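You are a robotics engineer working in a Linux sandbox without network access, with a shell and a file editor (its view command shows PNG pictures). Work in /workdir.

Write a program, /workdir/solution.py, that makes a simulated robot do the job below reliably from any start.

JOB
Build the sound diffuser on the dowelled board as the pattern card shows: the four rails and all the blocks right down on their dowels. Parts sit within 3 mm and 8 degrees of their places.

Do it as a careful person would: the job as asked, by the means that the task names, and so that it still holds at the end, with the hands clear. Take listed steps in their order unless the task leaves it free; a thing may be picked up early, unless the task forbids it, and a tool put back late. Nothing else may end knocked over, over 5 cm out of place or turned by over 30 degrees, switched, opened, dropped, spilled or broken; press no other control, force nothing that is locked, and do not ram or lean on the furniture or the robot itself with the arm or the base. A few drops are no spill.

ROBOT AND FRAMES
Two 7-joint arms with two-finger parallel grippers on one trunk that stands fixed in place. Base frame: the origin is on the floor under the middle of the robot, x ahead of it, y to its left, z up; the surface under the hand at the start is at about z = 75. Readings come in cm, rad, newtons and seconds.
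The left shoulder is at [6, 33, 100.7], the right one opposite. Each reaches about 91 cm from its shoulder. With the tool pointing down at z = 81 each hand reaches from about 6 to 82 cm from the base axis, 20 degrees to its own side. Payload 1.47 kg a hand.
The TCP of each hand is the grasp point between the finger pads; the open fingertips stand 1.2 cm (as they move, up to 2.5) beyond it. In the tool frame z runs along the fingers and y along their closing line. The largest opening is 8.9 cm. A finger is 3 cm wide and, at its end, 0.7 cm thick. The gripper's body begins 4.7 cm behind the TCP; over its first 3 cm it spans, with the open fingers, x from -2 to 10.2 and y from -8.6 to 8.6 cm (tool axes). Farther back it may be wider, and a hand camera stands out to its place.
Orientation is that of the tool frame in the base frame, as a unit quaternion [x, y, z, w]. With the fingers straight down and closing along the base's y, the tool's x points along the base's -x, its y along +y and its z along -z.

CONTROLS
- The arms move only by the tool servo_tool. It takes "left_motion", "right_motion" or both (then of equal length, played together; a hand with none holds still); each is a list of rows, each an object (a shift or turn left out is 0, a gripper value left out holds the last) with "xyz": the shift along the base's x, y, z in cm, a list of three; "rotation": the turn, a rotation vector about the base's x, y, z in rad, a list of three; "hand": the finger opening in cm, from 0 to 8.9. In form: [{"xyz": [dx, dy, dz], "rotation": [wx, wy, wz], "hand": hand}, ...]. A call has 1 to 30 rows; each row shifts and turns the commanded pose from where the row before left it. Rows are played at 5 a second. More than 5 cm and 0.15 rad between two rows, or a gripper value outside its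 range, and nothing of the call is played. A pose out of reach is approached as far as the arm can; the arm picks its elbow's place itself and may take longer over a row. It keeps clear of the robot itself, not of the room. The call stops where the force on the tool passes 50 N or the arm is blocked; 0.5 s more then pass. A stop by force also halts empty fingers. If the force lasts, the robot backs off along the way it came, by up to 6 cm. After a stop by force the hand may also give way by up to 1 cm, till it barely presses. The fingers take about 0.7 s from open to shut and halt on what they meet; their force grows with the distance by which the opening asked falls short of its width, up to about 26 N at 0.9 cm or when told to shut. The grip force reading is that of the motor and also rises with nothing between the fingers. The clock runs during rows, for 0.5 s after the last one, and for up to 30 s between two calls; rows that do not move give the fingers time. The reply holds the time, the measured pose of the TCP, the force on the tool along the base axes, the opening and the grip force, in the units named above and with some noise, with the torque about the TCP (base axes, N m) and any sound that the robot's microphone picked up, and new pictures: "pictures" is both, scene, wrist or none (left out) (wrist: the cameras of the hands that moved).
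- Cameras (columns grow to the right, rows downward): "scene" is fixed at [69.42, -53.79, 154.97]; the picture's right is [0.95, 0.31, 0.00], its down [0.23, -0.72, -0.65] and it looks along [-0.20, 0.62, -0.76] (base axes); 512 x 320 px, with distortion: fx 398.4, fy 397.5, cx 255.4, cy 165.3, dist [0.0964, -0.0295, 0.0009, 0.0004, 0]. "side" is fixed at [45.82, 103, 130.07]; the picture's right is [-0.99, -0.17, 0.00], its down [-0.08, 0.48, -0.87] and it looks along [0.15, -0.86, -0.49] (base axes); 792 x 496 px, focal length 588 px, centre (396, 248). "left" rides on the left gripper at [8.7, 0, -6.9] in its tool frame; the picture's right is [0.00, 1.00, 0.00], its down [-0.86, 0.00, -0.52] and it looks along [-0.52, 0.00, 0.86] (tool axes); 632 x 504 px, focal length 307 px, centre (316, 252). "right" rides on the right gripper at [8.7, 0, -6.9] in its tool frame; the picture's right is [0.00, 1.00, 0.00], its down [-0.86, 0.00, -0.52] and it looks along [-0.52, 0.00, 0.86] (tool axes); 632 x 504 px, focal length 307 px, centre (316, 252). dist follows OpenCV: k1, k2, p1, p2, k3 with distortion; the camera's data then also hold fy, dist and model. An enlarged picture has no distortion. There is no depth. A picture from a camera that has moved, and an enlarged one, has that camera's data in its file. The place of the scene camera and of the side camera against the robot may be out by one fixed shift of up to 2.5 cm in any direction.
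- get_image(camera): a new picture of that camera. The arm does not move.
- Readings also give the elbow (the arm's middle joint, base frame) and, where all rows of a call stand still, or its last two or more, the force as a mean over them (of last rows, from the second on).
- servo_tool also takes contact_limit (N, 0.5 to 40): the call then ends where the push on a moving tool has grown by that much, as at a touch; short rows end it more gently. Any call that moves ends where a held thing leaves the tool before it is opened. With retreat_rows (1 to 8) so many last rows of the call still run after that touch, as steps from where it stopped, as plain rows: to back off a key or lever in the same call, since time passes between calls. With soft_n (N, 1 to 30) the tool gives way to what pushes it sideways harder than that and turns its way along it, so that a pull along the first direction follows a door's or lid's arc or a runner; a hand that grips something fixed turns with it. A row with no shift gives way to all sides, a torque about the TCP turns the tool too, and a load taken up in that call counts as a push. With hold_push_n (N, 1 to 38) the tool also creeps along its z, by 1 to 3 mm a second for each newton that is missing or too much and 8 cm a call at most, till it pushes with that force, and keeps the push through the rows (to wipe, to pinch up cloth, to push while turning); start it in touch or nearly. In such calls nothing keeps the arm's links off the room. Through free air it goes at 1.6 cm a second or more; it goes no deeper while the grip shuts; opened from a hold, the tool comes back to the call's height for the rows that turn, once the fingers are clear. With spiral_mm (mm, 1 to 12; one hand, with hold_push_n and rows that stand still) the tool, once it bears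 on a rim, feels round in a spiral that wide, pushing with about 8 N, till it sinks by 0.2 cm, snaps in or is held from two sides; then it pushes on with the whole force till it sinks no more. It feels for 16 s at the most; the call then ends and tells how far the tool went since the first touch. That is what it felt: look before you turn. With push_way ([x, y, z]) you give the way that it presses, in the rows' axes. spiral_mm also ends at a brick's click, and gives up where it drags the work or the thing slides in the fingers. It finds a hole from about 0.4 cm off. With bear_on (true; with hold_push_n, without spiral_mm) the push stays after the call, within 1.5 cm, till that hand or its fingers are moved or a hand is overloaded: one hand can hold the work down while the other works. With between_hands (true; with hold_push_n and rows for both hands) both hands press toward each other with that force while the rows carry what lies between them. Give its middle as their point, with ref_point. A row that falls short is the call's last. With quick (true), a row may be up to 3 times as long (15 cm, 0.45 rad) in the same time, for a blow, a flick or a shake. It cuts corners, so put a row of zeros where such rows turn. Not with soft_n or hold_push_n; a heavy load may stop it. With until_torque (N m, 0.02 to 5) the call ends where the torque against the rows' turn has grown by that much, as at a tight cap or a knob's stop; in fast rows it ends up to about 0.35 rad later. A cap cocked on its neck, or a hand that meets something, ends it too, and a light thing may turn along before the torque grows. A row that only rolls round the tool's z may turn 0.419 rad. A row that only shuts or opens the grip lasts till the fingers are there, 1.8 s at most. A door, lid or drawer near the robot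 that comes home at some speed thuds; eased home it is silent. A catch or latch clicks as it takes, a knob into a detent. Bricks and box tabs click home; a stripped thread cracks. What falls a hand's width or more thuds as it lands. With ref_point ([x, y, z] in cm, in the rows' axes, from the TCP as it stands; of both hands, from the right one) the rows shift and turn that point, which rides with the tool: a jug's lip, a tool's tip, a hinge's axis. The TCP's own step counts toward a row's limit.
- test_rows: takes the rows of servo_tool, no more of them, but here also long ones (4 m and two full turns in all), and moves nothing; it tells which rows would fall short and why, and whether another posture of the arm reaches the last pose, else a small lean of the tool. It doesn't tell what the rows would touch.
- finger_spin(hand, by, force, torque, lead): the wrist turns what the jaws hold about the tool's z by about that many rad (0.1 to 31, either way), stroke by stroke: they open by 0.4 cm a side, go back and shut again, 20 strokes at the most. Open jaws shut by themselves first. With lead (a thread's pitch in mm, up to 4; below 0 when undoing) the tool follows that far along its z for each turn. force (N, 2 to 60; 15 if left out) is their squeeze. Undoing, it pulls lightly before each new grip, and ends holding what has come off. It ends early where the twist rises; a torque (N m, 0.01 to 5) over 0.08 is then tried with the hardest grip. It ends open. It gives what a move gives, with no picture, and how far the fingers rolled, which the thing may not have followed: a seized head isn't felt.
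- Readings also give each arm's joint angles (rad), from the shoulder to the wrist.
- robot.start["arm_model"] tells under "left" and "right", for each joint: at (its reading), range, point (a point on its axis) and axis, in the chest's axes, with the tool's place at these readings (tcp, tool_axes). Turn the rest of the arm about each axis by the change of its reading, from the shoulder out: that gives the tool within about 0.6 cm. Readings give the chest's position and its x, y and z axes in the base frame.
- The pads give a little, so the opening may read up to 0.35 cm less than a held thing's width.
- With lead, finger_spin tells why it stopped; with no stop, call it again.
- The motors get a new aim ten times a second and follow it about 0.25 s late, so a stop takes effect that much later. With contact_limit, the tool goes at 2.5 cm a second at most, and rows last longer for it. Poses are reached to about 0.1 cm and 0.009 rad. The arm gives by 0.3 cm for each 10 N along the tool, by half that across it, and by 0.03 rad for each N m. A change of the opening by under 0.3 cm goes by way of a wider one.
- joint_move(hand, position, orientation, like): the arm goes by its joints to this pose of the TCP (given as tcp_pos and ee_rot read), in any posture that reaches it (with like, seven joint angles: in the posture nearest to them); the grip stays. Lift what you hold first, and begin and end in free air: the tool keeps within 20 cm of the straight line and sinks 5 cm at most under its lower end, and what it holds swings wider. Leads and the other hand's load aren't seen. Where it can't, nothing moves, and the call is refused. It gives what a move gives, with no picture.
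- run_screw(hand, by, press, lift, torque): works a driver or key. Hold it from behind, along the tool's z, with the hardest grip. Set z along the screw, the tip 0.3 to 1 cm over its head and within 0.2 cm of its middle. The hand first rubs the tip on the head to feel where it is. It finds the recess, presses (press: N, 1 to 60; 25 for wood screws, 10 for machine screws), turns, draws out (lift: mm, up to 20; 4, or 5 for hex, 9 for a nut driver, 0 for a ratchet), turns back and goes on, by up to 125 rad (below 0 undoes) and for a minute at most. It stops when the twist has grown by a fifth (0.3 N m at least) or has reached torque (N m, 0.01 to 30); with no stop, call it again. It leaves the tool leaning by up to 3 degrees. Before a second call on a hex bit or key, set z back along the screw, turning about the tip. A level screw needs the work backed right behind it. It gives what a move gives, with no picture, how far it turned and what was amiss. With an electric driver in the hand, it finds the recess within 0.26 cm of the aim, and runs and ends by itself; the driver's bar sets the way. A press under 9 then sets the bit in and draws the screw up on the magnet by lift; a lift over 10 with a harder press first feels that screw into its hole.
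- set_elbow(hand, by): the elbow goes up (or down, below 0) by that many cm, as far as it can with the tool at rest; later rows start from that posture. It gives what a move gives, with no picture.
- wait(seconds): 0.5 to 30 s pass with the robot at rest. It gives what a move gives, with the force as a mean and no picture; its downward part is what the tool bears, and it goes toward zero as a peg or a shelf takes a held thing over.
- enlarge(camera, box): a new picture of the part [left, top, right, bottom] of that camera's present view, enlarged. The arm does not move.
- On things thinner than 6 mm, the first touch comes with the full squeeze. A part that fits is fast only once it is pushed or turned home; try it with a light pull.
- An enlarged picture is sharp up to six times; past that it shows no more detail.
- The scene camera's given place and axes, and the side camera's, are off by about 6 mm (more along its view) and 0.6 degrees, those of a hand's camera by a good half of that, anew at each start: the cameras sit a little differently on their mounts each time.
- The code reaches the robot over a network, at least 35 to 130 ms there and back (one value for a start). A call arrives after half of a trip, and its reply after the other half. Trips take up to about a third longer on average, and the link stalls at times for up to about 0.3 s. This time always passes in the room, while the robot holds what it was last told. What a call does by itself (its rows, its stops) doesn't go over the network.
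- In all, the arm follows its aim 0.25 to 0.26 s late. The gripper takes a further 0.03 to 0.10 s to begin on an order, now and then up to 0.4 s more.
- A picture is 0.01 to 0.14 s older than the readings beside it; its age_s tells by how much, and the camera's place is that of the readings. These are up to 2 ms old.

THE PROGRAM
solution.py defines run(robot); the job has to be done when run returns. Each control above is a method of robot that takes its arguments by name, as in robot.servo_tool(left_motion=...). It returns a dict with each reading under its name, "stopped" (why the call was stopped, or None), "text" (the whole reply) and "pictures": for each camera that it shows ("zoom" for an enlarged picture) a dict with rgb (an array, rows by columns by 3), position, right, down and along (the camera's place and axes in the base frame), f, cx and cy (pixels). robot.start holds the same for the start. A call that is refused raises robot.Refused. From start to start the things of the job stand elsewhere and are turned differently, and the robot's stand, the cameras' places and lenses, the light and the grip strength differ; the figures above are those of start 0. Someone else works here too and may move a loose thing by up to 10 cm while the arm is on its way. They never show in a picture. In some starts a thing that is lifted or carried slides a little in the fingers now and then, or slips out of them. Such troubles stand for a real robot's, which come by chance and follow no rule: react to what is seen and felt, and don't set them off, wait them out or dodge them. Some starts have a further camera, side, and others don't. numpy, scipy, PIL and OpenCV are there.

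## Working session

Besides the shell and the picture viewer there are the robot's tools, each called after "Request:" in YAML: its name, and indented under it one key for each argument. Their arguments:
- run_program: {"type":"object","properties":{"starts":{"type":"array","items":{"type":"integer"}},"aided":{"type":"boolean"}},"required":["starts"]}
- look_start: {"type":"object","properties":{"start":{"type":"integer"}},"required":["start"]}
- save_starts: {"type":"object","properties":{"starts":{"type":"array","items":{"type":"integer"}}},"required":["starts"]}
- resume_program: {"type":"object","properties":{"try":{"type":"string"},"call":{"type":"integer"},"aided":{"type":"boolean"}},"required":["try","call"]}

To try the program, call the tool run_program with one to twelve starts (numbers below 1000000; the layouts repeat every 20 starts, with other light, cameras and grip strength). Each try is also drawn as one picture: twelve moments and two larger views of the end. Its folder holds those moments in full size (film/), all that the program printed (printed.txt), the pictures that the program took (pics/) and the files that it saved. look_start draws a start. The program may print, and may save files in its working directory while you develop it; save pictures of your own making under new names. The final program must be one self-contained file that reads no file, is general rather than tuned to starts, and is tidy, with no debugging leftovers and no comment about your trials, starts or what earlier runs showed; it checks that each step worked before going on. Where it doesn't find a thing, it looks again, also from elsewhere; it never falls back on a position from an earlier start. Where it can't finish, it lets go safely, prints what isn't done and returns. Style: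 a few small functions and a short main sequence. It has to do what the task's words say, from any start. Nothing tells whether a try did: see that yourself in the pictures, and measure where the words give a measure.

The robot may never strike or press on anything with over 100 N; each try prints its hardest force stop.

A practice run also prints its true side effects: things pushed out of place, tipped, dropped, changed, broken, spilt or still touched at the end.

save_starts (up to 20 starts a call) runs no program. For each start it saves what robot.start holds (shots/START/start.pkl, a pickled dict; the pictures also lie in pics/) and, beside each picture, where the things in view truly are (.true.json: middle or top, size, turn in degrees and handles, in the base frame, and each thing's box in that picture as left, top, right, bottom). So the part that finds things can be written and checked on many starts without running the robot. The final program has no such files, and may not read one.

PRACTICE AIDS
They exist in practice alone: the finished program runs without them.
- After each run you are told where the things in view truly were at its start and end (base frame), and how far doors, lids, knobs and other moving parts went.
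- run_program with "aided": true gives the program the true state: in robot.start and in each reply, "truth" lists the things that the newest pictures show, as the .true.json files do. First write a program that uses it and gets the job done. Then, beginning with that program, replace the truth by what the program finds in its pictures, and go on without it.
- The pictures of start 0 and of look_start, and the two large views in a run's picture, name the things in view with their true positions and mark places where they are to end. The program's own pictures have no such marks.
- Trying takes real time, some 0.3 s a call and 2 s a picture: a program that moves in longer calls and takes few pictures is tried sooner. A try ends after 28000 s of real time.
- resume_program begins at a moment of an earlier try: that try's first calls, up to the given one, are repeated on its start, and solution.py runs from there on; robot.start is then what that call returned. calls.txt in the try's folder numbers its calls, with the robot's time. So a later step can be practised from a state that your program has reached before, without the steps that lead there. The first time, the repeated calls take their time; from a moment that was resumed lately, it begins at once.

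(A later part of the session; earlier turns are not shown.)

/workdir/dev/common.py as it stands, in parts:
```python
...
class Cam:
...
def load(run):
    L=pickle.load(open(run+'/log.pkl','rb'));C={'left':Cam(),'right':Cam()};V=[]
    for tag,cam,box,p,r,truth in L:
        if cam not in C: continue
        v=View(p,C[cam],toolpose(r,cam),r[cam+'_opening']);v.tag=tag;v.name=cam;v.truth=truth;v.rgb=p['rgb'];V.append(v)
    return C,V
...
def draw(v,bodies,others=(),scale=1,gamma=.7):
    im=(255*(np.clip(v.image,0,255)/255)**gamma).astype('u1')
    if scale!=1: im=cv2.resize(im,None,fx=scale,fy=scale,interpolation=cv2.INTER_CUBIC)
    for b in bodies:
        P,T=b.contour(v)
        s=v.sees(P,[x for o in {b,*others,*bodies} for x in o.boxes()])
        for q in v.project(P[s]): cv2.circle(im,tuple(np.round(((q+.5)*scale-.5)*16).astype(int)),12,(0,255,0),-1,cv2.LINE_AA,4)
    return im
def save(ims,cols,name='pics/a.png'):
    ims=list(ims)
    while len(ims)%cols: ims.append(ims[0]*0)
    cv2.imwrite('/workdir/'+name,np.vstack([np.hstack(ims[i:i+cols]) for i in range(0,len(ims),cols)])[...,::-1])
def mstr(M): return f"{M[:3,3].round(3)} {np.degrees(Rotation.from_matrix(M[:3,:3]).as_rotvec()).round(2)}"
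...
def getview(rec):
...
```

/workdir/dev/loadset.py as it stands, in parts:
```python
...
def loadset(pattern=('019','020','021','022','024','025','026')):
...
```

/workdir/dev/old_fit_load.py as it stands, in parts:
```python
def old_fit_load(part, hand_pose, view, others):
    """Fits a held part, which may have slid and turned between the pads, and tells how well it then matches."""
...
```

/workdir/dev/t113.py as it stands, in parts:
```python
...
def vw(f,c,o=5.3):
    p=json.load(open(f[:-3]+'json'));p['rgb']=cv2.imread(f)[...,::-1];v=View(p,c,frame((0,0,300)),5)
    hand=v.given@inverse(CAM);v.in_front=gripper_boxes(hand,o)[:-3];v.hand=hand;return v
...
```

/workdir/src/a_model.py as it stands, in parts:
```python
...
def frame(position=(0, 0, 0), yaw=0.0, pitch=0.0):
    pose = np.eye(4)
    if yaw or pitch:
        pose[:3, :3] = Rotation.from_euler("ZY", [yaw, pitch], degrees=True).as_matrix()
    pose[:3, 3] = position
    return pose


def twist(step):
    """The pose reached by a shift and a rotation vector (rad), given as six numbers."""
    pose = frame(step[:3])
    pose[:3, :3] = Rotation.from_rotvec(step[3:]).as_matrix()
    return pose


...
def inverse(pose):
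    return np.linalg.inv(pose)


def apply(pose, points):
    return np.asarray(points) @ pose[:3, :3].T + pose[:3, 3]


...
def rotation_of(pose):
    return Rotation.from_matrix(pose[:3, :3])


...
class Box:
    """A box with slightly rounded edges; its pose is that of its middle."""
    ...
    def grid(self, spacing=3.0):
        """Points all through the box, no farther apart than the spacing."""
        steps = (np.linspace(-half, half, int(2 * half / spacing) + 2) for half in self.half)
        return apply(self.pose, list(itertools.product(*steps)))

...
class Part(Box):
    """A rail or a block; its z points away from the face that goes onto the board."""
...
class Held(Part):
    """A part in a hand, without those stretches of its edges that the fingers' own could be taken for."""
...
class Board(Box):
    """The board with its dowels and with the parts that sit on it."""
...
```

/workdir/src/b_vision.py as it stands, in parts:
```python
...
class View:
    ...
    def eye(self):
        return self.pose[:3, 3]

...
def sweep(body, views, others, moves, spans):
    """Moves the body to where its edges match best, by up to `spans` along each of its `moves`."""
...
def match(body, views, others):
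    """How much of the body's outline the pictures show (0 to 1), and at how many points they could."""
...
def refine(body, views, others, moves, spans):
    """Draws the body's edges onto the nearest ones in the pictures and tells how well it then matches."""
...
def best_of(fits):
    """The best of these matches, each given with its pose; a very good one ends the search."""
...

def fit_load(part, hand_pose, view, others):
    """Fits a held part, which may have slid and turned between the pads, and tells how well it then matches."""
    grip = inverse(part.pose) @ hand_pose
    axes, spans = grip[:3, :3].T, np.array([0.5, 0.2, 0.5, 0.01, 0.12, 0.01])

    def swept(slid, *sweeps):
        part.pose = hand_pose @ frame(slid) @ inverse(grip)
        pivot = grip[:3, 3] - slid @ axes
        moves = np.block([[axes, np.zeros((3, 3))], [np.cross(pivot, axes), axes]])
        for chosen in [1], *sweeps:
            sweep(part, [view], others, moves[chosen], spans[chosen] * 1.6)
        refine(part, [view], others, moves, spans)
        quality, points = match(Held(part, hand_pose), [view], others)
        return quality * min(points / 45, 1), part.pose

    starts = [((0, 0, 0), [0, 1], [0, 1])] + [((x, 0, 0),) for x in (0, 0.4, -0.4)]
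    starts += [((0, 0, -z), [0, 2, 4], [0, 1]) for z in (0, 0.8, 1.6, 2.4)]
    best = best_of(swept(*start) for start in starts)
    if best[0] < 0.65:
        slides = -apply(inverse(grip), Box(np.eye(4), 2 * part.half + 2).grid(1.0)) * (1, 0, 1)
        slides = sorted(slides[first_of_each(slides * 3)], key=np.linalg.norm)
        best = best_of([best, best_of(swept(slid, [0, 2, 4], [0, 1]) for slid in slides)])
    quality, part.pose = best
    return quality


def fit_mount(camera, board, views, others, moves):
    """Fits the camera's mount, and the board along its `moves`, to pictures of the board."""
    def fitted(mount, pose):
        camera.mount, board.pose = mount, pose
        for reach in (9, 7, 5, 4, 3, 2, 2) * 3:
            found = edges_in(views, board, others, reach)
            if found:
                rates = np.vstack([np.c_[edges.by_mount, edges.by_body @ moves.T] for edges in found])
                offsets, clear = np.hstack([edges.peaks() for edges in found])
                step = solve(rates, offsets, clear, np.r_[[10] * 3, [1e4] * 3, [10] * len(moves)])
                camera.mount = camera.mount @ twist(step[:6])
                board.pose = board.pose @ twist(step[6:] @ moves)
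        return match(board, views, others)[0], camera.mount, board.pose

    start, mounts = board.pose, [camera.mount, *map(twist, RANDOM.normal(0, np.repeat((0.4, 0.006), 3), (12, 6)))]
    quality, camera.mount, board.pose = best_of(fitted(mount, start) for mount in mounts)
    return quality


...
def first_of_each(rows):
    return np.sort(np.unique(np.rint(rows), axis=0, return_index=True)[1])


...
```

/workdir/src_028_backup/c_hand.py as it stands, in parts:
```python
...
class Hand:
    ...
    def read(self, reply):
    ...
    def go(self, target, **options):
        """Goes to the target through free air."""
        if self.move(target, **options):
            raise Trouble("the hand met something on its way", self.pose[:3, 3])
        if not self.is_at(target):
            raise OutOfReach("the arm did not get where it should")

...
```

View /workdir/pics/a.png

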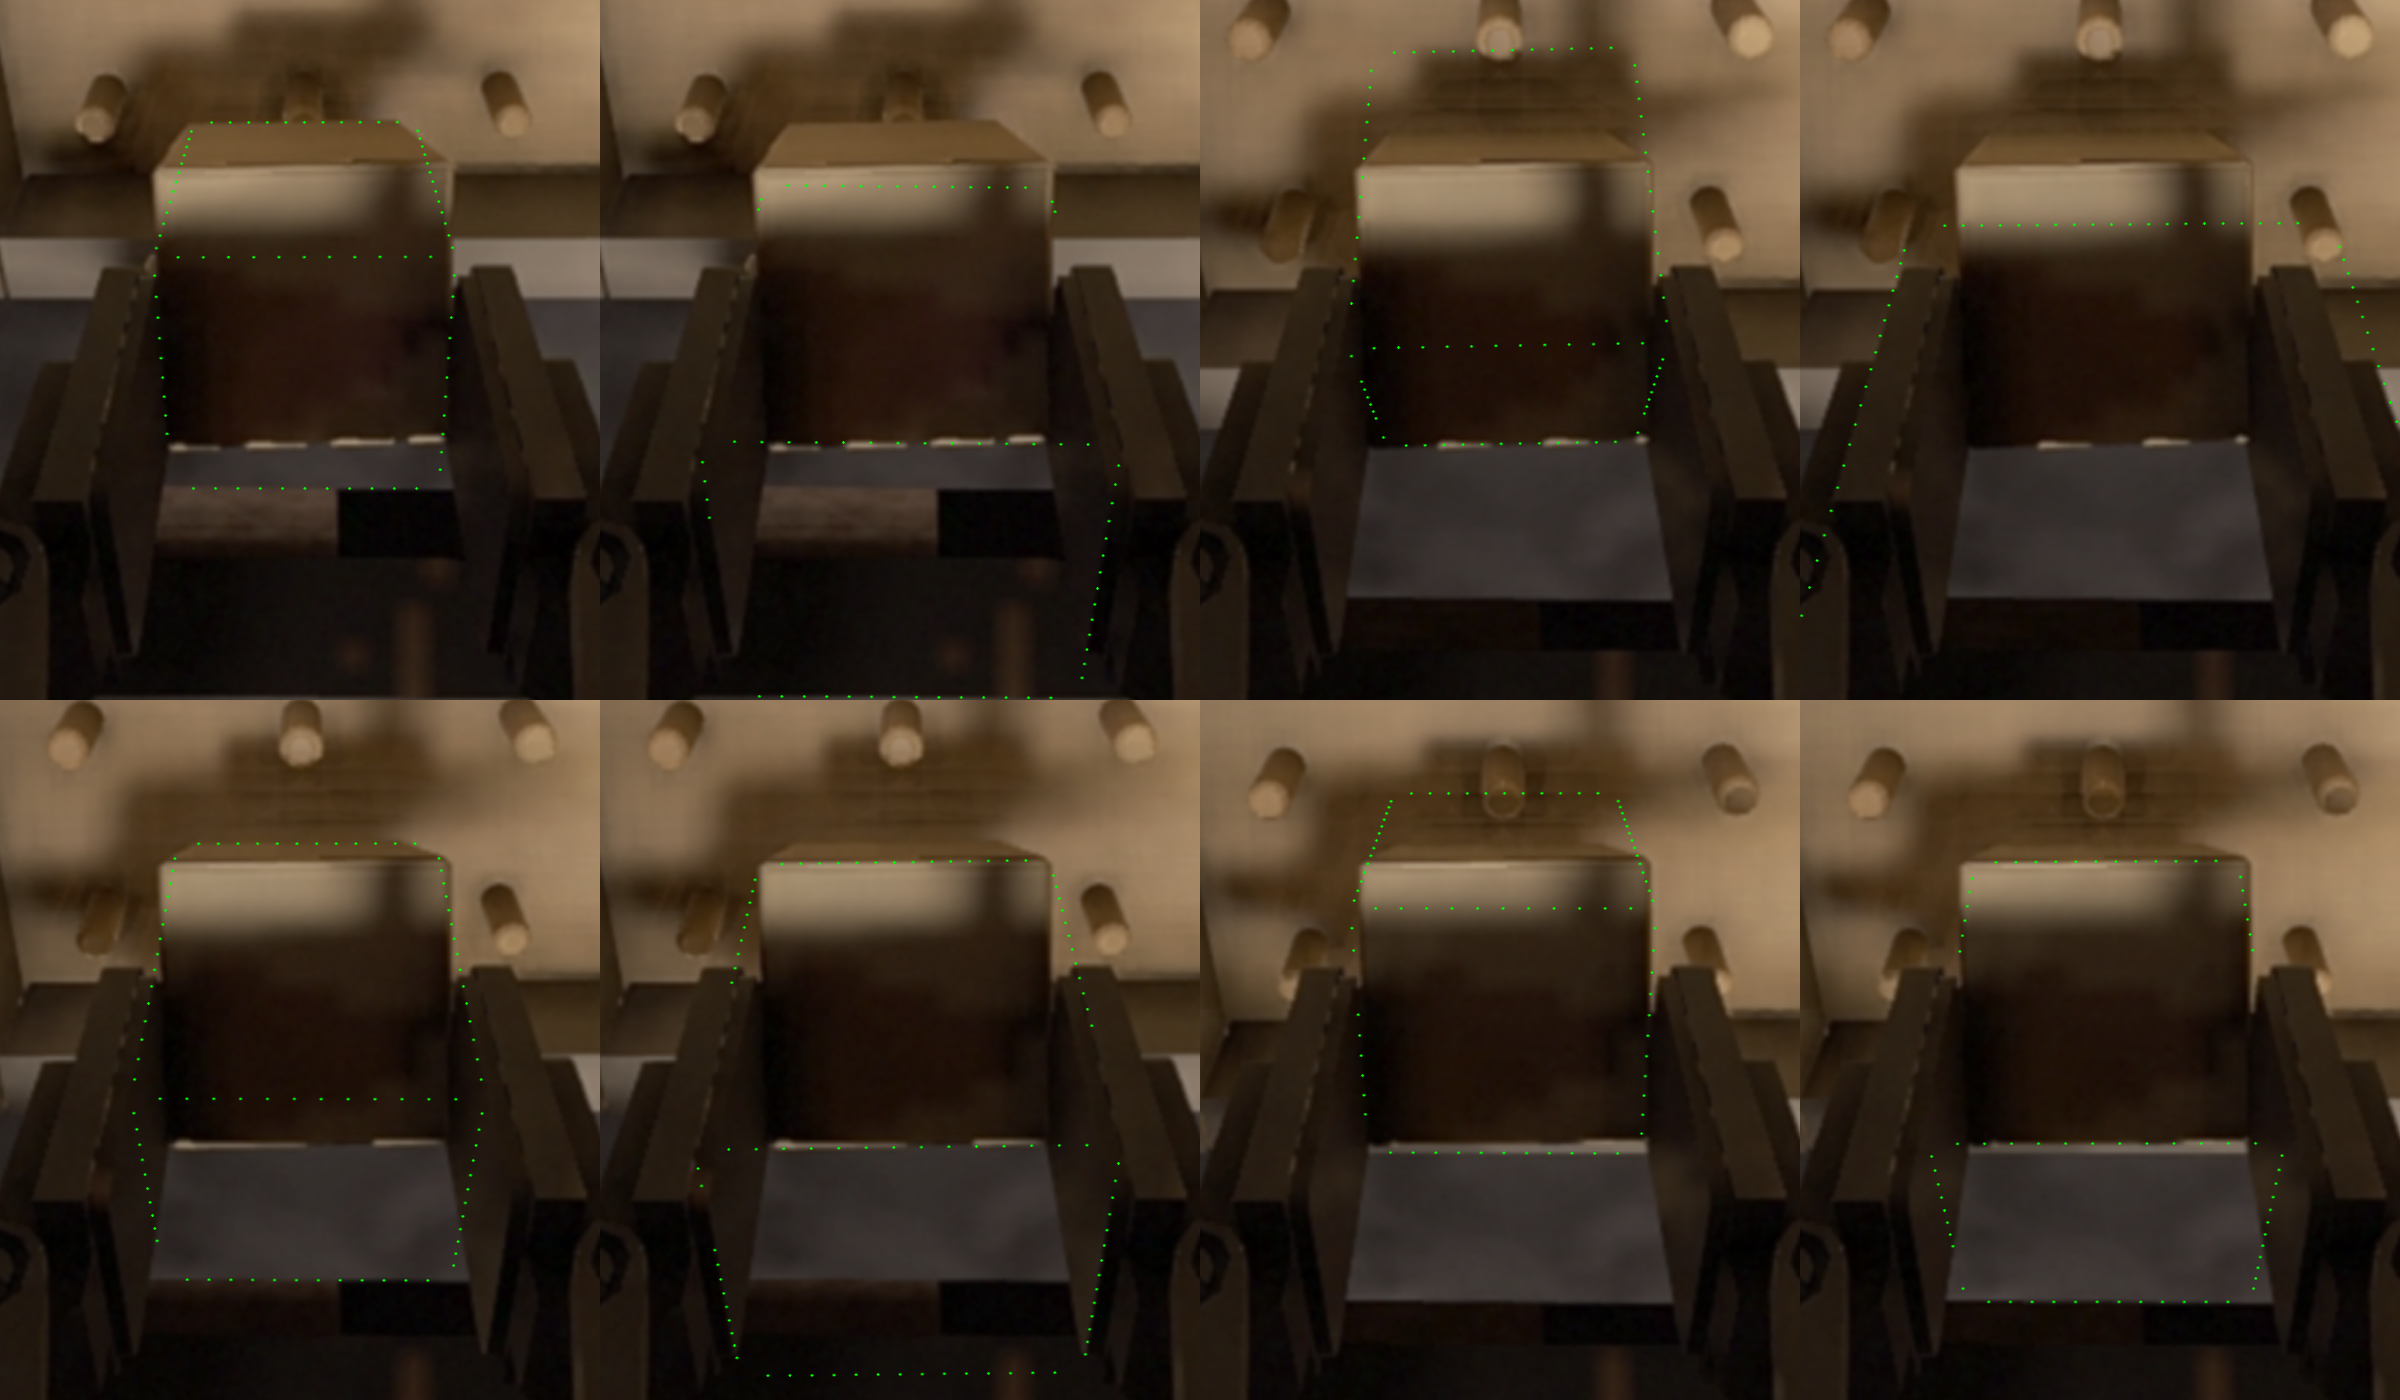

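```bash
cd /workdir && cat > dev/t113b.py <<'E'
__name__='x';exec(open('/workdir/dev/t113.py').read())
c=Cam();c.mount=twist(np.r_[-0.086,-0.139,-1.036,np.radians([.22,-.29,.44])])
b=Board(frame((52.1,9.4,75.9),1));T=[]
for n in (168,171,177,183):
    v=vw(f'/workdir/runs/028_start113/pics/{n}_left.png',c,4.0);R=[]
    for x,z,a in itertools.product((-.5,0,.5,1),(-3.5,-4,-4.5),(-18,-24,-30,-36)):
        p=Part('cream',v.hand@frame((x,0,z),0,a));q=refine(p,[v],[b],np.eye(6),np.array([0.5, 0.2, 0.5, 0.01, 0.12, 0.01]));q=refine(p,[v],[b],np.eye(6),np.array([0.5, 0.2, 0.5, 0.01, 0.12, 0.01]))
        R.append((q,p))
    q,p=max(R,key=lambda r:r[0]);print(n,q,match(p,[v],[b]),match(Held(p,v.hand),[v],[b]),mstr(inverse(v.hand)@p.pose))
    im=draw(v,[p],scale=3)[600:1200,700:1200].copy();T.append(im)
save(T,4)
E
python3 dev/t113b.py
python3 - <<'E'
import glob,re,numpy as np
R=[]
for f in sorted(glob.glob('/workdir/runs/02*/log.txt')+glob.glob('/workdir/runs/019*/log.txt')):
    for l in open(f):
        m=re.match(r'\[(\d+) .*load ([\d.]+) in hand \[(.*?)\] slid \[(.*?)\] \[(.*?)\]',l)
        if m: R.append((f.split('/')[-2],int(m[1]),float(m[2]),*map(lambda s:np.array(s.split(),float),m.groups()[2:])))
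print(len(R),np.percentile([r[2] for r in R],[0,1,2,5,10,25,50]))
for r in R:
    if abs(r[4]).max()>.9 or abs(r[5]).max()>7 or r[2]<.68: print(*r)
E
```

```text
168 0.9435186286138583 (0.9435186286138583, 79) (0.9435186286138583, 79) [ 0.1   -0.16  -4.708] [ -2.29 -21.84  -0.04]
171 0.8835917725693434 (0.8835917725693434, 80) (0.8835917725693434, 80) [ 0.114 -0.106 -4.529] [ -1.63 -24.7   -0.06]
177 0.9292274291639204 (0.9292274291639204, 77) (0.9292274291639204, 77) [ 0.325 -0.086 -4.73 ] [ -0.71 -27.14  -0.36]
183 0.9246969580268248 (0.9246969580268248, 78) (0.9246969580268248, 78) [ 0.33  -0.087 -4.688] [ -0.5  -27.73  -0.41]
1404 [0.27   0.3803 0.41   0.68   0.72   0.78   0.82  ]
019_start25 227 0.82 [ 0.27 -0.07 -4.67] [ 0.16 -0.07 -3.09] [0.2 2.5 0. ]
019_start25 359 0.86 [ 2.66  0.02 -4.25] [0.61 0.02 0.17] [-0.1 -8.4  0. ]
019_start25 620 0.66 [-0.01  0.   -5.46] [ 0.06  0.   -0.22] [-0.   0.  -0.2]
019_start27 301 0.66 [ 0.43 -0.08 -2.53] [-0.03 -0.08 -0.15] [ 0.4 -0.   0. ]
019_start27 674 0.64 [-2.29 -0.19  0.31] [-0.11 -0.19  0.46] [ 0.1  1.3 -0. ]
020_start32 363 0.66 [-0.22 -0.04 -5.41] [-0.19 -0.04 -0.09] [-0.2 -0.6 -0.2]
020_start32 382 0.66 [ 0.13 -0.1  -5.23] [ 0.11 -0.1  -0.11] [0.3 0.2 0.5]
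021_start37 202 0.67 [-0.28 -0.04 -2.79] [-0.04 -0.02  0.07] [ 0.4 -0.3  0.1]
021_start38 229 0.67 [ 0.11  0.06 -3.04] [ 0.02 -0.01 -0.03] [ 0.  -0.1 -0.2]
021_start38 400 0.67 [ 0.19 -0.01 -5.5 ] [-0.   -0.04 -0.02] [-0.   0.1  0.1]
021_start38 417 0.66 [ 0.06 -0.07 -5.51] [-0.05 -0.07 -0.15] [-0.5  0.1 -0.1]
021_start38 419 0.65 [ 0.06 -0.04 -5.53] [ 0.    0.03 -0.02] [ 0.  -0.1 -0. ]
021_start38 454 0.65 [ 0.01  0.02 -5.39] [ 0.03  0.02 -0.14] [-0.8  0.4 -0.5]
021_start38 456 0.67 [ 0.02  0.07 -5.4 ] [ 0.01  0.05 -0.02] [ 0.1 -0.1  0.3]
021_start41 143 0.4 [-0.38 -0.27 -3.55] [-0.19 -0.27 -1.68] [-0.  -0.5  0.1]
021_start41 179 0.33 [-0.2  -0.24 -3.58] [-0.17 -0.24 -1.76] [0.  0.8 0.1]
021_start41 196 0.32 [-0.03  0.1  -1.87] [-0.02  0.1  -0.07] [-0.   0.6 -0.1]
021_start41 213 0.34 [ 0.06 -0.26 -3.52] [-0.08 -0.26 -1.63] [-0.  -0.3  0.1]
021_start41 230 0.34 [-0.26 -0.25 -3.45] [-0.19 -0.25 -1.61] [ 0.  -0.3  0.1]
021_start41 247 0.33 [-0.25 -0.25 -3.35] [-0.22 -0.25 -1.7 ] [0.  0.9 0. ]
021_start41 448 0.67 [-0.27 -0.3  -2.78] [-0.28 -0.3   0.03] [ 0.2 -0.4 -0.3]
021_start41 659 0.67 [-0.   -0.21 -5.35] [-0.13 -0.21 -0.1 ] [ 0.2 -0.3 -0.4]
021_start43 301 0.61 [ 0.08  0.04 -8.73] [ 0.05  0.04 -0.16] [0.2 0.1 0.2]
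021_start43 331 0.52 [ 0.2   0.02 -8.75] [ 0.11  0.02 -0.19] [0.1 0.2 0. ]
021_start43 361 0.68 [  0.21   0.17 -11.01] [ 0.13  0.17 -2.45] [0.9 0.3 0.1]
021_start43 391 0.64 [ 0.12 -0.   -8.8 ] [ 0.22 -0.   -0.17] [ 0.   0.1 -0.1]
021_start43 496 0.66 [ 0.03 -0.03 -8.63] [ 0.11 -0.03 -0.13] [-0.   0.1  0.3]
021_start43 511 0.59 [-0.04 -0.11 -8.81] [ 0.13 -0.11 -0.16] [-0.  -0.2  0.1]
021_start43 624 0.52 [ 7.26  0.04 -3.56] [0.33 0.04 0.23] [ 0.6 -0.6  0. ]
021_start43 657 0.47 [-0.01 -0.02 -2.57] [-0.06 -0.02 -0.1 ] [-0.1  1.3  0. ]
021_start43 659 0.4 [-0.51 -0.01 -2.57] [-0.5  0.  -0. ] [-0.  -1.4  0. ]
021_start43 663 0.43 [-0.51 -0.04 -2.61] [-0.5  -0.02 -0.04] [-0.  -1.5  0.1]
021_start43 677 0.41 [ 0.57  0.02 -1.96] [ 0.59  0.02 -0.07] [-0.   0.3  0.1]
021_start43 680 0.38 [-0.08 -0.04 -1.94] [-0.06 -0.04 -0.04] [-0.  -1.2  0.1]
021_start43 694 0.4 [ 0.39 -0.01 -1.83] [ 0.52 -0.01 -0.1 ] [-0.   0.3  0.2]
021_start43 697 0.39 [-0.19 -0.04 -1.81] [-0.06 -0.04 -0.08] [-0.  -0.2  0.1]
021_start43 711 0.4 [ 0.59 -0.03 -1.82] [ 0.52 -0.03 -0.06] [-0.   0.3  0.2]
021_start43 714 0.39 [ 0.63 -0.01 -1.87] [ 0.56 -0.01 -0.11] [-0.   0.1  0.2]
021_start43 728 0.42 [ 0.01 -0.05 -1.91] [-0.05 -0.05 -0.08] [-0.  -0.1  0.1]
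021_start43 731 0.38 [-0.1  -0.07 -1.92] [-0.16 -0.07 -0.09] [-0.  -0.4  0.1]
021_start43 745 0.42 [ 0.06 -0.04 -1.91] [-0.02 -0.04 -0.25] [-0.   1.5  0.1]
021_start43 748 0.39 [-0.22 -0.07 -1.8 ] [-0.3  -0.07 -0.14] [-0.   1.5  0.1]
021_start43 762 0.4 [ 0.5  -0.04 -1.93] [ 0.4  -0.04 -0.12] [ 0.  -0.2  0.1]
021_start43 765 0.38 [ 0.68 -0.05 -1.92] [ 0.58 -0.05 -0.11] [-0.   0.   0.1]
021_start43 779 0.39 [-0.13 -0.05 -2.11] [-0.11 -0.05 -0.09] [-0.  -0.3  0.3]
021_start43 782 0.4 [ 0.52 -0.03 -2.11] [ 0.54 -0.03 -0.09] [-0.   0.   0.2]
021_start43 796 0.41 [ 0.07 -0.04 -1.84] [ 0.06 -0.04 -0.17] [-0.  -1.7  0.2]
021_start43 799 0.41 [ 0.54 -0.06 -1.76] [ 0.53 -0.06 -0.09] [0.  0.  0.1]
021_start43 813 0.43 [ 0.07 -0.04 -2.07] [ 0.05 -0.04 -0.18] [-0.  -0.8  0.1]
021_start43 816 0.38 [-0.   -0.03 -1.91] [-0.02 -0.03 -0.02] [-0.  -0.2  0.1]
021_start43 830 0.39 [ 0.1   0.   -1.97] [ 0.14  0.   -0.26] [-0.  -1.8  0.2]
021_start43 833 0.4 [ 0.42 -0.02 -1.81] [ 0.45 -0.02 -0.11] [-0.  -0.2  0.2]
021_start43 847 0.41 [ 0.58 -0.05 -1.8 ] [ 0.54 -0.05 -0.13] [0.  0.1 0.2]
021_start43 850 0.39 [ 0.58 -0.11 -1.84] [ 0.54 -0.11 -0.17] [-0.   0.1  0.1]
021_start46 78 0.65 [-0.    0.04 -4.38] [ 0.06  0.04 -0.18] [ 0.1 -0.2 -0.2]
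021_start46 247 0.64 [ 0.13 -0.09 -4.34] [ 0.1  -0.09 -0.13] [0.2 0.3 0. ]
021_start46 566 0.62 [ 0.14  0.01 -5.5 ] [ 0.13  0.01 -0.18] [ 0.2  0.2 -0.2]
021_start59 487 0.62 [-0.07  0.12 -5.35] [-0.08  0.12 -0.11] [ 0.2 -0.3 -0.4]
021_start59 489 0.65 [-0.09  0.09 -5.31] [-0.02 -0.03  0.04] [-0.   0.  -0.2]
021_start68 435 0.67 [ 0.14 -0.11 -5.53] [-0.   -0.01 -0.01] [-0.  -0.1 -0.2]
021_start68 528 0.63 [-0.48 -0.15 -2.09] [-0.03 -0.15 -0.26] [ 0.4 -1.  -0.7]
021_start68 572 0.32 [-0.5  -0.17 -3.67] [ 0.02 -0.08 -1.65] [-0.1  0.1  0.2]
021_start68 578 0.27 [-0.46 -0.16 -3.65] [ 0.05 -0.07 -1.63] [-0.2 -0.1 -0.1]
021_start68 583 0.29 [-0.93 -0.04 -3.12] [-0.42  0.05 -1.1 ] [-0.4  1.2  0.1]
021_start68 588 0.27 [ 0.26 -0.   -4.47] [ 0.78  0.09 -2.46] [-0.1 -1.5  0.6]
021_start68 593 0.28 [-1.19 -0.09 -2.83] [-0.68 -0.   -0.82] [-0.5  1.7 -0. ]
021_start68 598 0.3 [-0.88 -0.   -3.22] [-0.36  0.09 -1.2 ] [0.  0.9 0.4]
021_start68 723 0.64 [ 0.36 -0.12 -5.55] [ 0.31 -0.12 -0.25] [ 0.  -0.  -0.5]
021_start68 725 0.63 [ 0.32 -0.14 -5.54] [-0.05 -0.02  0.  ] [-0. -0.  0.]
022_start43 89 0.66 [ 0.11 -0.12 -5.68] [ 0.   -0.12 -0.19] [-0.   0.1  0.3]
022_start43 322 0.87 [ 6.83 -0.07 -4.19] [ 2.32 -0.07 -1.18] [0.4 9.2 0.1]
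022_start43 427 0.64 [-0.11 -0.1  -5.51] [ 0.06 -0.1  -0.17] [ 0.   0.5 -0. ]
022_start43 846 0.66 [-0.04 -0.06 -5.5 ] [-0.06 -0.06 -0.16] [0.1 0.1 0.2]
```

View /workdir/pics/a.png

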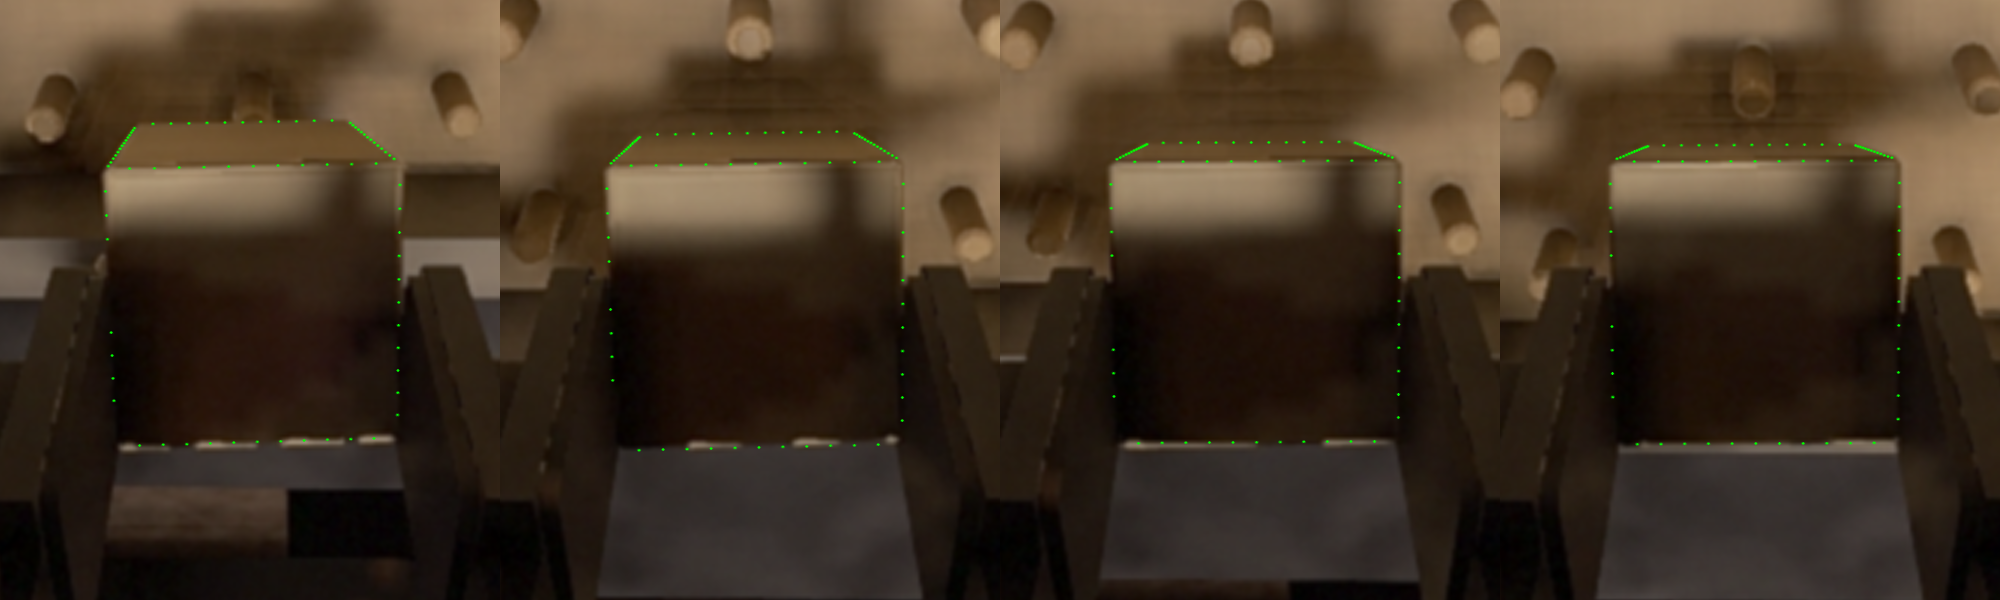

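```bash
cd /workdir && cp src_027/*.py src/ && rm -rf src_028_backup && for r in runs/027_* runs/028_*; do echo "$(basename $r) [$(tail -1 $r/calls.txt | cut -d' ' -f1-2)]: $(sed 's/the //g; s/ part//; s/ out of fingers//; s/ on its way//' $r/printed.txt | uniq -c | sed 's/^ *//' | tr '\n' ';')"; done
```

```text
027_start100 [721 1558.9]: 2 teal slipped;1 brown slipped;1 brown is not where it was;1 elbow would come too low;1 The diffuser is built.;
027_start101 [512 1046.6]: 1 orange is not where it was;1 The diffuser is built.;
027_start102 [859 1880.5]: 1 rail slipped;4 orange slipped;1 brown slipped;1 The diffuser is built.;
027_start103 [612 1337.2]: 1 cream slipped;2 teal slipped;1 The diffuser is built.;
027_start104 [539 1073.5]: 1 fingers missed;1 The diffuser is built.;
027_start105 [745 1661.0]: 1 orange slipped;1 fingers missed;4 teal slipped;1 hand met something;2 brown slipped;1 The diffuser is built.;
027_start106 [810 1792.9]: 1 orange slipped;3 teal slipped;2 elbow would come too low;2 teal slipped;1 The diffuser is built.;
027_start107 [496 1021.9]: 1 hand met something;1 The diffuser is built.;
027_start108 [663 1461.5]: 1 cream slipped;2 teal slipped;1 brown slipped;1 The diffuser is built.;
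027_start109 [556 1156.1]: 1 orange slipped;1 The diffuser is built.;
028_start110 [631 1333.8]: 1 teal slipped;1 hand met something;1 The diffuser is built.;
028_start111 [598 1210.0]: 2 arm did not get where it should;1 The diffuser is built.;
028_start112 [451 893.3]: 1 fingers missed;1 The diffuser is built.;
028_start113 [686 1406.2]: 1 cream does not go onto its dowels;7 hand met something;1 cream slipped;1 teal slipped;1 The diffuser is built.;
028_start114 [538 1124.2]: 1 rail slipped;1 cream slipped;1 orange slipped;1 brown slipped;1 The diffuser is built.;
028_start115 [590 1191.3]: 1 The diffuser is built.;
028_start116 [642 1383.7]: 1 fingers missed;2 rail slipped;1 The diffuser is built.;
028_start117 [502 1019.9]: 1 fingers missed;1 The diffuser is built.;
028_start118 [481 971.2]: 1 The diffuser is built.;
028_start119 [557 1177.1]: 1 hand met something;1 arm did not get where it should;1 The diffuser is built.;
```

```bash
cd /workdir && python3 - <<'E'
p='/workdir/src/b_vision.py';s=open(p).read()
old=s[s.index('def fit_load('):s.index('def fit_mount(')]
new='''def fit_load(part, hand_pose, view, others):
    """Fits a held part, which may have slid and swung between the pads, and tells how well it then matches."""
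    held, spans = inverse(hand_pose) @ part.pose, np.array([0.5, 0.2, 0.5, 0.01, 0.12, 0.01])

    def swept(slid, *sweeps, swung=0):
        part.pose = hand_pose @ frame(held[:3, 3] + slid, 0, swung) @ frame(-held[:3, 3]) @ held
        grip = inverse(part.pose) @ hand_pose
        axes = grip[:3, :3].T
        moves = np.block([[axes, np.zeros((3, 3))], [np.cross(grip[:3, 3], axes), axes]])
        for chosen in [1], *sweeps:
            sweep(part, [view], others, moves[chosen], spans[chosen] * 1.6)
        quality = refine(part, [view], others, moves, spans)
        return quality * min(match(part, [view], others)[1] / 45, 1), part.pose

    starts = [((0, 0, 0), [0, 1], [0, 1])] + [((x, 0, 0),) for x in (0, 0.4, -0.4)]
    starts += [((0, 0, -z), [0, 2, 4], [0, 1]) for z in (0, 0.8, 1.6, 2.4)]
    best = best_of(swept(*start) for start in starts)
    if best[0] < 0.8:
        hanging = best_of(swept(-sunk * hand_pose[2, :3] * (1, 0, 1), [0, 2, 4], [0, 1], swung=swung)
                          for swung in (0, -16, 16, -32, 32) for sunk in (3.3, 2.2, 1.1, 0))
        best = hanging if hanging[0] > best[0] + 0.1 else best
    if best[0] < 0.65:
        slides = -apply(held, Box(np.eye(4), 2 * part.half + 2).grid(1.0)) * (1, 0, 1)
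        slides = sorted(slides[first_of_each(slides * 3)], key=np.linalg.norm)
        best = best_of([best, best_of(swept(slid, [0, 2, 4], [0, 1]) for slid in slides)])
    quality, part.pose = best
    return quality


'''
open(p,'w').write(s.replace(old,new))
E
python3 dev/t113.py
cat > dev/loadtest2.py <<'E'
__name__='x';exec(open('/workdir/dev/loadset.py').read());exec(open('/workdir/dev/old_fit_load.py').read())
cv2.setNumThreads(1)
L=loadset();k,n=int(sys.argv[1]),int(sys.argv[2]);R=[]
for x in [x for x in L if x[3]<.8][k::n]:
    v=getview(x[2]);others=[t for t in v.things if t is not v.load];p0=v.load.pose;row=[x[0],x[1],v.load.kind,inverse(v.hand)@p0]
    for f in old_fit_load,fit_load:
        v.load.pose=p0;t=time.process_time();q=f(v.load,v.hand,v,others);row.append((q,inverse(v.hand)@v.load.pose,time.process_time()-t))
    R.append(row)
    pickle.dump(R,open(f'/tmp/lt2_{k}.pkl','wb'))
print('done',len(R))
E
(OMP_NUM_THREADS=1 nohup python3 dev/loadtest2.py 0 2 >/tmp/lt0.txt 2>&1 &) ; (OMP_NUM_THREADS=1 nohup python3 dev/loadtest2.py 1 2 >/tmp/lt1.txt 2>&1 &); sleep 420; cat /tmp/lt0.txt /tmp/lt1.txt
```

```text
0.9816145736753471 [-0.086 -0.139 -1.036] [ 0.22 -0.29  0.44]
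168 hand [45.483 11.3   87.294] [  -0.87    0.22 -179.03] q 0.94 in hand [ 0.104 -0.155 -4.714] [ -2.09 -21.82   0.08]
171 hand [46.724 11.274 85.15 ] [   2.48    0.18 -179.05] q 0.87 in hand [ 0.136 -0.132 -4.554] [ -2.44 -24.85  -0.05]
174 hand [46.793 11.37  86.075] [   2.22    0.07 -179.15] q 0.89 in hand [ 0.188 -0.102 -4.555] [ -1.6  -26.1   -0.31]
177 hand [47.294 11.332 86.124] [   2.23    0.09 -179.16] q 0.86 in hand [ 0.234 -0.1   -4.554] [ -1.35 -27.2   -0.21]
180 hand [47.987 11.439 85.701] [   1.64    0.57 -179.16] q 0.88 in hand [ 0.217 -0.092 -4.515] [ -0.96 -27.31  -0.31]
183 hand [48.236 11.34  85.663] [   0.99    0.41 -179.19] q 0.91 in hand [ 0.339 -0.099 -4.702] [ -0.92 -27.71  -0.38]
187 hand [48.408 11.483 85.888] [   3.04    0.81 -179.1 ] q 0.93 in hand [ 0.328 -0.086 -4.687] [ -0.54 -27.82  -0.6 ]
192 hand [53.621 23.968 85.464] [-5.97  5.69 90.85] q 0.72 in hand [ 1.402 -0.368  2.289] [ -0.11 -15.56  -1.14]
197 hand [47.671 23.891 88.33 ] [ 1.54 -3.05 90.95] q 0.97 in hand [-0.638 -0.016 -4.184] [ 1.18 -6.87 -0.59]
203 hand [53.65  25.381 92.916] [-3.47  2.31 90.93] q 0.97 in hand [-0.644 -0.011 -4.184] [ 1.06 -6.65 -0.53]
208 hand [ 38.515 -12.034  91.096] [-3.63  2.7  90.97] q 0.80 in hand [-0.677 -0.002 -4.148] [ 1.13 -6.7  -0.31]
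214 hand [53.637 27.07  93.394] [-3.16  2.75 91.02] q 0.94 in hand [-0.651 -0.014 -4.171] [ 0.98 -6.59 -0.58]
```

```bash
cd /workdir && sleep 200; cat /tmp/lt0.txt /tmp/lt1.txt; cat > dev/lt2show.py <<'E'
exec(open('/workdir/dev/common.py').read())
R=sum((pickle.load(open(f,'rb')) for f in glob.glob('/tmp/lt2_*.pkl')),[]);print(len(R))
print('time old/new',np.mean([r[4][2] for r in R]),np.mean([r[5][2] for r in R]),max(r[5][2] for r in R))
for r in R:
    (qo,Lo,_),(qn,Ln,_)=r[4:];e=inverse(Lo)@Ln
    if abs(e[:3,3]).max()>.1 or rotation_of(e).magnitude()>.02: print(*r[:3],'prior',mstr(r[3]),f'old {qo:.2f}',mstr(Lo),f'new {qn:.2f}',mstr(Ln))
E
python3 dev/lt2show.py
```

```text
278
time old/new 1.1522013919928065 2.940429467276976 14.426292794000005
```

```bash
cd /workdir && cat /tmp/lt0.txt /tmp/lt1.txt; pkill -f loadtest2; cat > dev/t113c.py <<'E'
__name__='x';exec(open('/workdir/dev/t113.py').read());exec(open('/workdir/dev/old_fit_load.py').read())
cv2.setNumThreads(1)
c=Cam();c.mount=twist(np.r_[-0.086,-0.139,-1.036,np.radians([.22,-.29,.44])])
b=Board(frame((52.1,9.4,75.9),1))
TR={168:(.1,-4.71,-21.8),171:(.13,-4.55,-24.8),183:(.33,-4.7,-27.7),192:(-.635,-4.17,-7.7),197:(-.635,-4.17,-6.9),208:(-.67,-4.15,-6.7),220:(-.65,-4.17,-6.6)}
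rng=np.random.default_rng(1);ok=[];t=time.time()
for n,(x,z,a) in TR.items():
    v=vw(f'/workdir/runs/028_start113/pics/{n}_left.png',c,4.0);row=[]
    for k in range(6):
        prior=frame((rng.normal(0,.4),0,rng.choice((-1.5,-1.5,-2.8,-4.5))),0,rng.choice((0,0,-25))+rng.normal(0,2))
        p=Part('cream',v.hand@prior);q=globals()[sys.argv[1]](p,v.hand,v,[b]);L=inverse(v.hand)@p.pose
        good=np.hypot(L[0,3]-x,L[2,3]-z)<.35;ok.append(good);row.append(f'{"ok " if good else "BAD"} {q:.2f}'+('' if good else f' {prior[[0,2],3].round(1)}->{L[[0,2],3].round(1)}'))
    print(n,*row,sep=' | ')
print(np.mean(ok),time.time()-t)
E
export OMP_NUM_THREADS=1; python3 dev/t113c.py old_fit_load > /tmp/o.txt & python3 dev/t113c.py fit_load; wait; cat /tmp/o.txt
```

```text
168 | ok  0.94 | ok  0.94 | ok  0.94 | ok  0.94 | ok  0.93 | ok  0.93
171 | ok  0.79 | ok  0.79 | ok  0.79 | ok  0.76 | ok  0.77 | ok  0.77
183 | ok  0.93 | ok  0.93 | ok  0.93 | ok  0.88 | ok  0.93 | ok  0.93
192 | ok  0.91 | ok  0.92 | ok  0.96 | ok  0.93 | BAD 0.69 [ 0.1 -4.5]->[1.3 2.4] | ok  0.92
197 | ok  0.96 | ok  0.96 | ok  0.96 | ok  0.94 | ok  0.98 | ok  0.69
208 | ok  0.77 | ok  0.83 | ok  0.73 | ok  0.84 | ok  0.85 | ok  0.73
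220 | BAD 0.87 [ 0.7 -1.5]->[-0.5 -4.5] | BAD 0.76 [ 0.1 -4.5]->[-0.4 -4.6] | BAD 0.87 [ 0.  -1.5]->[-0.5 -4.5] | BAD 0.87 [ 0.2 -2.8]->[-0.5 -4.5] | BAD 0.87 [ 0.6 -2.8]->[-0.5 -4.5] | BAD 0.87 [ 0.2 -2.8]->[-0.5 -4.5]
0.8333333333333334 53.636024713516235
168 | ok  0.94 | BAD 0.69 [-0.5 -1.5]->[-0.3 -0.9] | BAD 0.69 [-0.2 -1.5]->[-0.3 -0.9] | ok  0.94 | ok  0.93 | BAD 0.70 [ 0.2 -4.5]->[-0.3 -0.9]
171 | BAD 0.80 [-0.3 -2.8]->[3.4 0.6] | BAD 0.69 [-0.1 -1.5]->[2.4 1.4] | ok  0.78 | BAD 0.80 [-0.2 -2.8]->[3.4 0.6] | BAD 0.68 [ 0.8 -1.5]->[2.3 1.4] | ok  0.77
183 | BAD 0.68 [-0.2 -4.5]->[3.4 0.6] | ok  0.93 | BAD 0.80 [-0.  -1.5]->[3.3 0.8] | ok  0.88 | BAD 0.66 [ 0.2 -1.5]->[2.2 1.7] | ok  0.93
192 | ok  0.91 | ok  0.92 | ok  0.96 | ok  0.93 | BAD 0.69 [ 0.1 -4.5]->[1.3 2.4] | ok  0.92
197 | ok  0.96 | BAD 0.60 [ 0.4 -1.5]->[ 0.2 -0. ] | ok  0.96 | ok  0.94 | ok  0.98 | ok  0.69
208 | ok  0.85 | ok  0.83 | ok  0.73 | ok  0.85 | ok  0.84 | ok  0.73
220 | BAD 0.87 [ 0.7 -1.5]->[-0.5 -4.5] | BAD 0.76 [ 0.1 -4.5]->[-0.4 -4.6] | BAD 0.87 [ 0.  -1.5]->[-0.5 -4.5] | BAD 0.87 [ 0.2 -2.8]->[-0.5 -4.5] | BAD 0.60 [ 0.6 -2.8]->[-1.6  1. ] | BAD 0.67 [ 0.2 -2.8]->[1.4 2.2]
0.5714285714285714 119.71999526023865
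```

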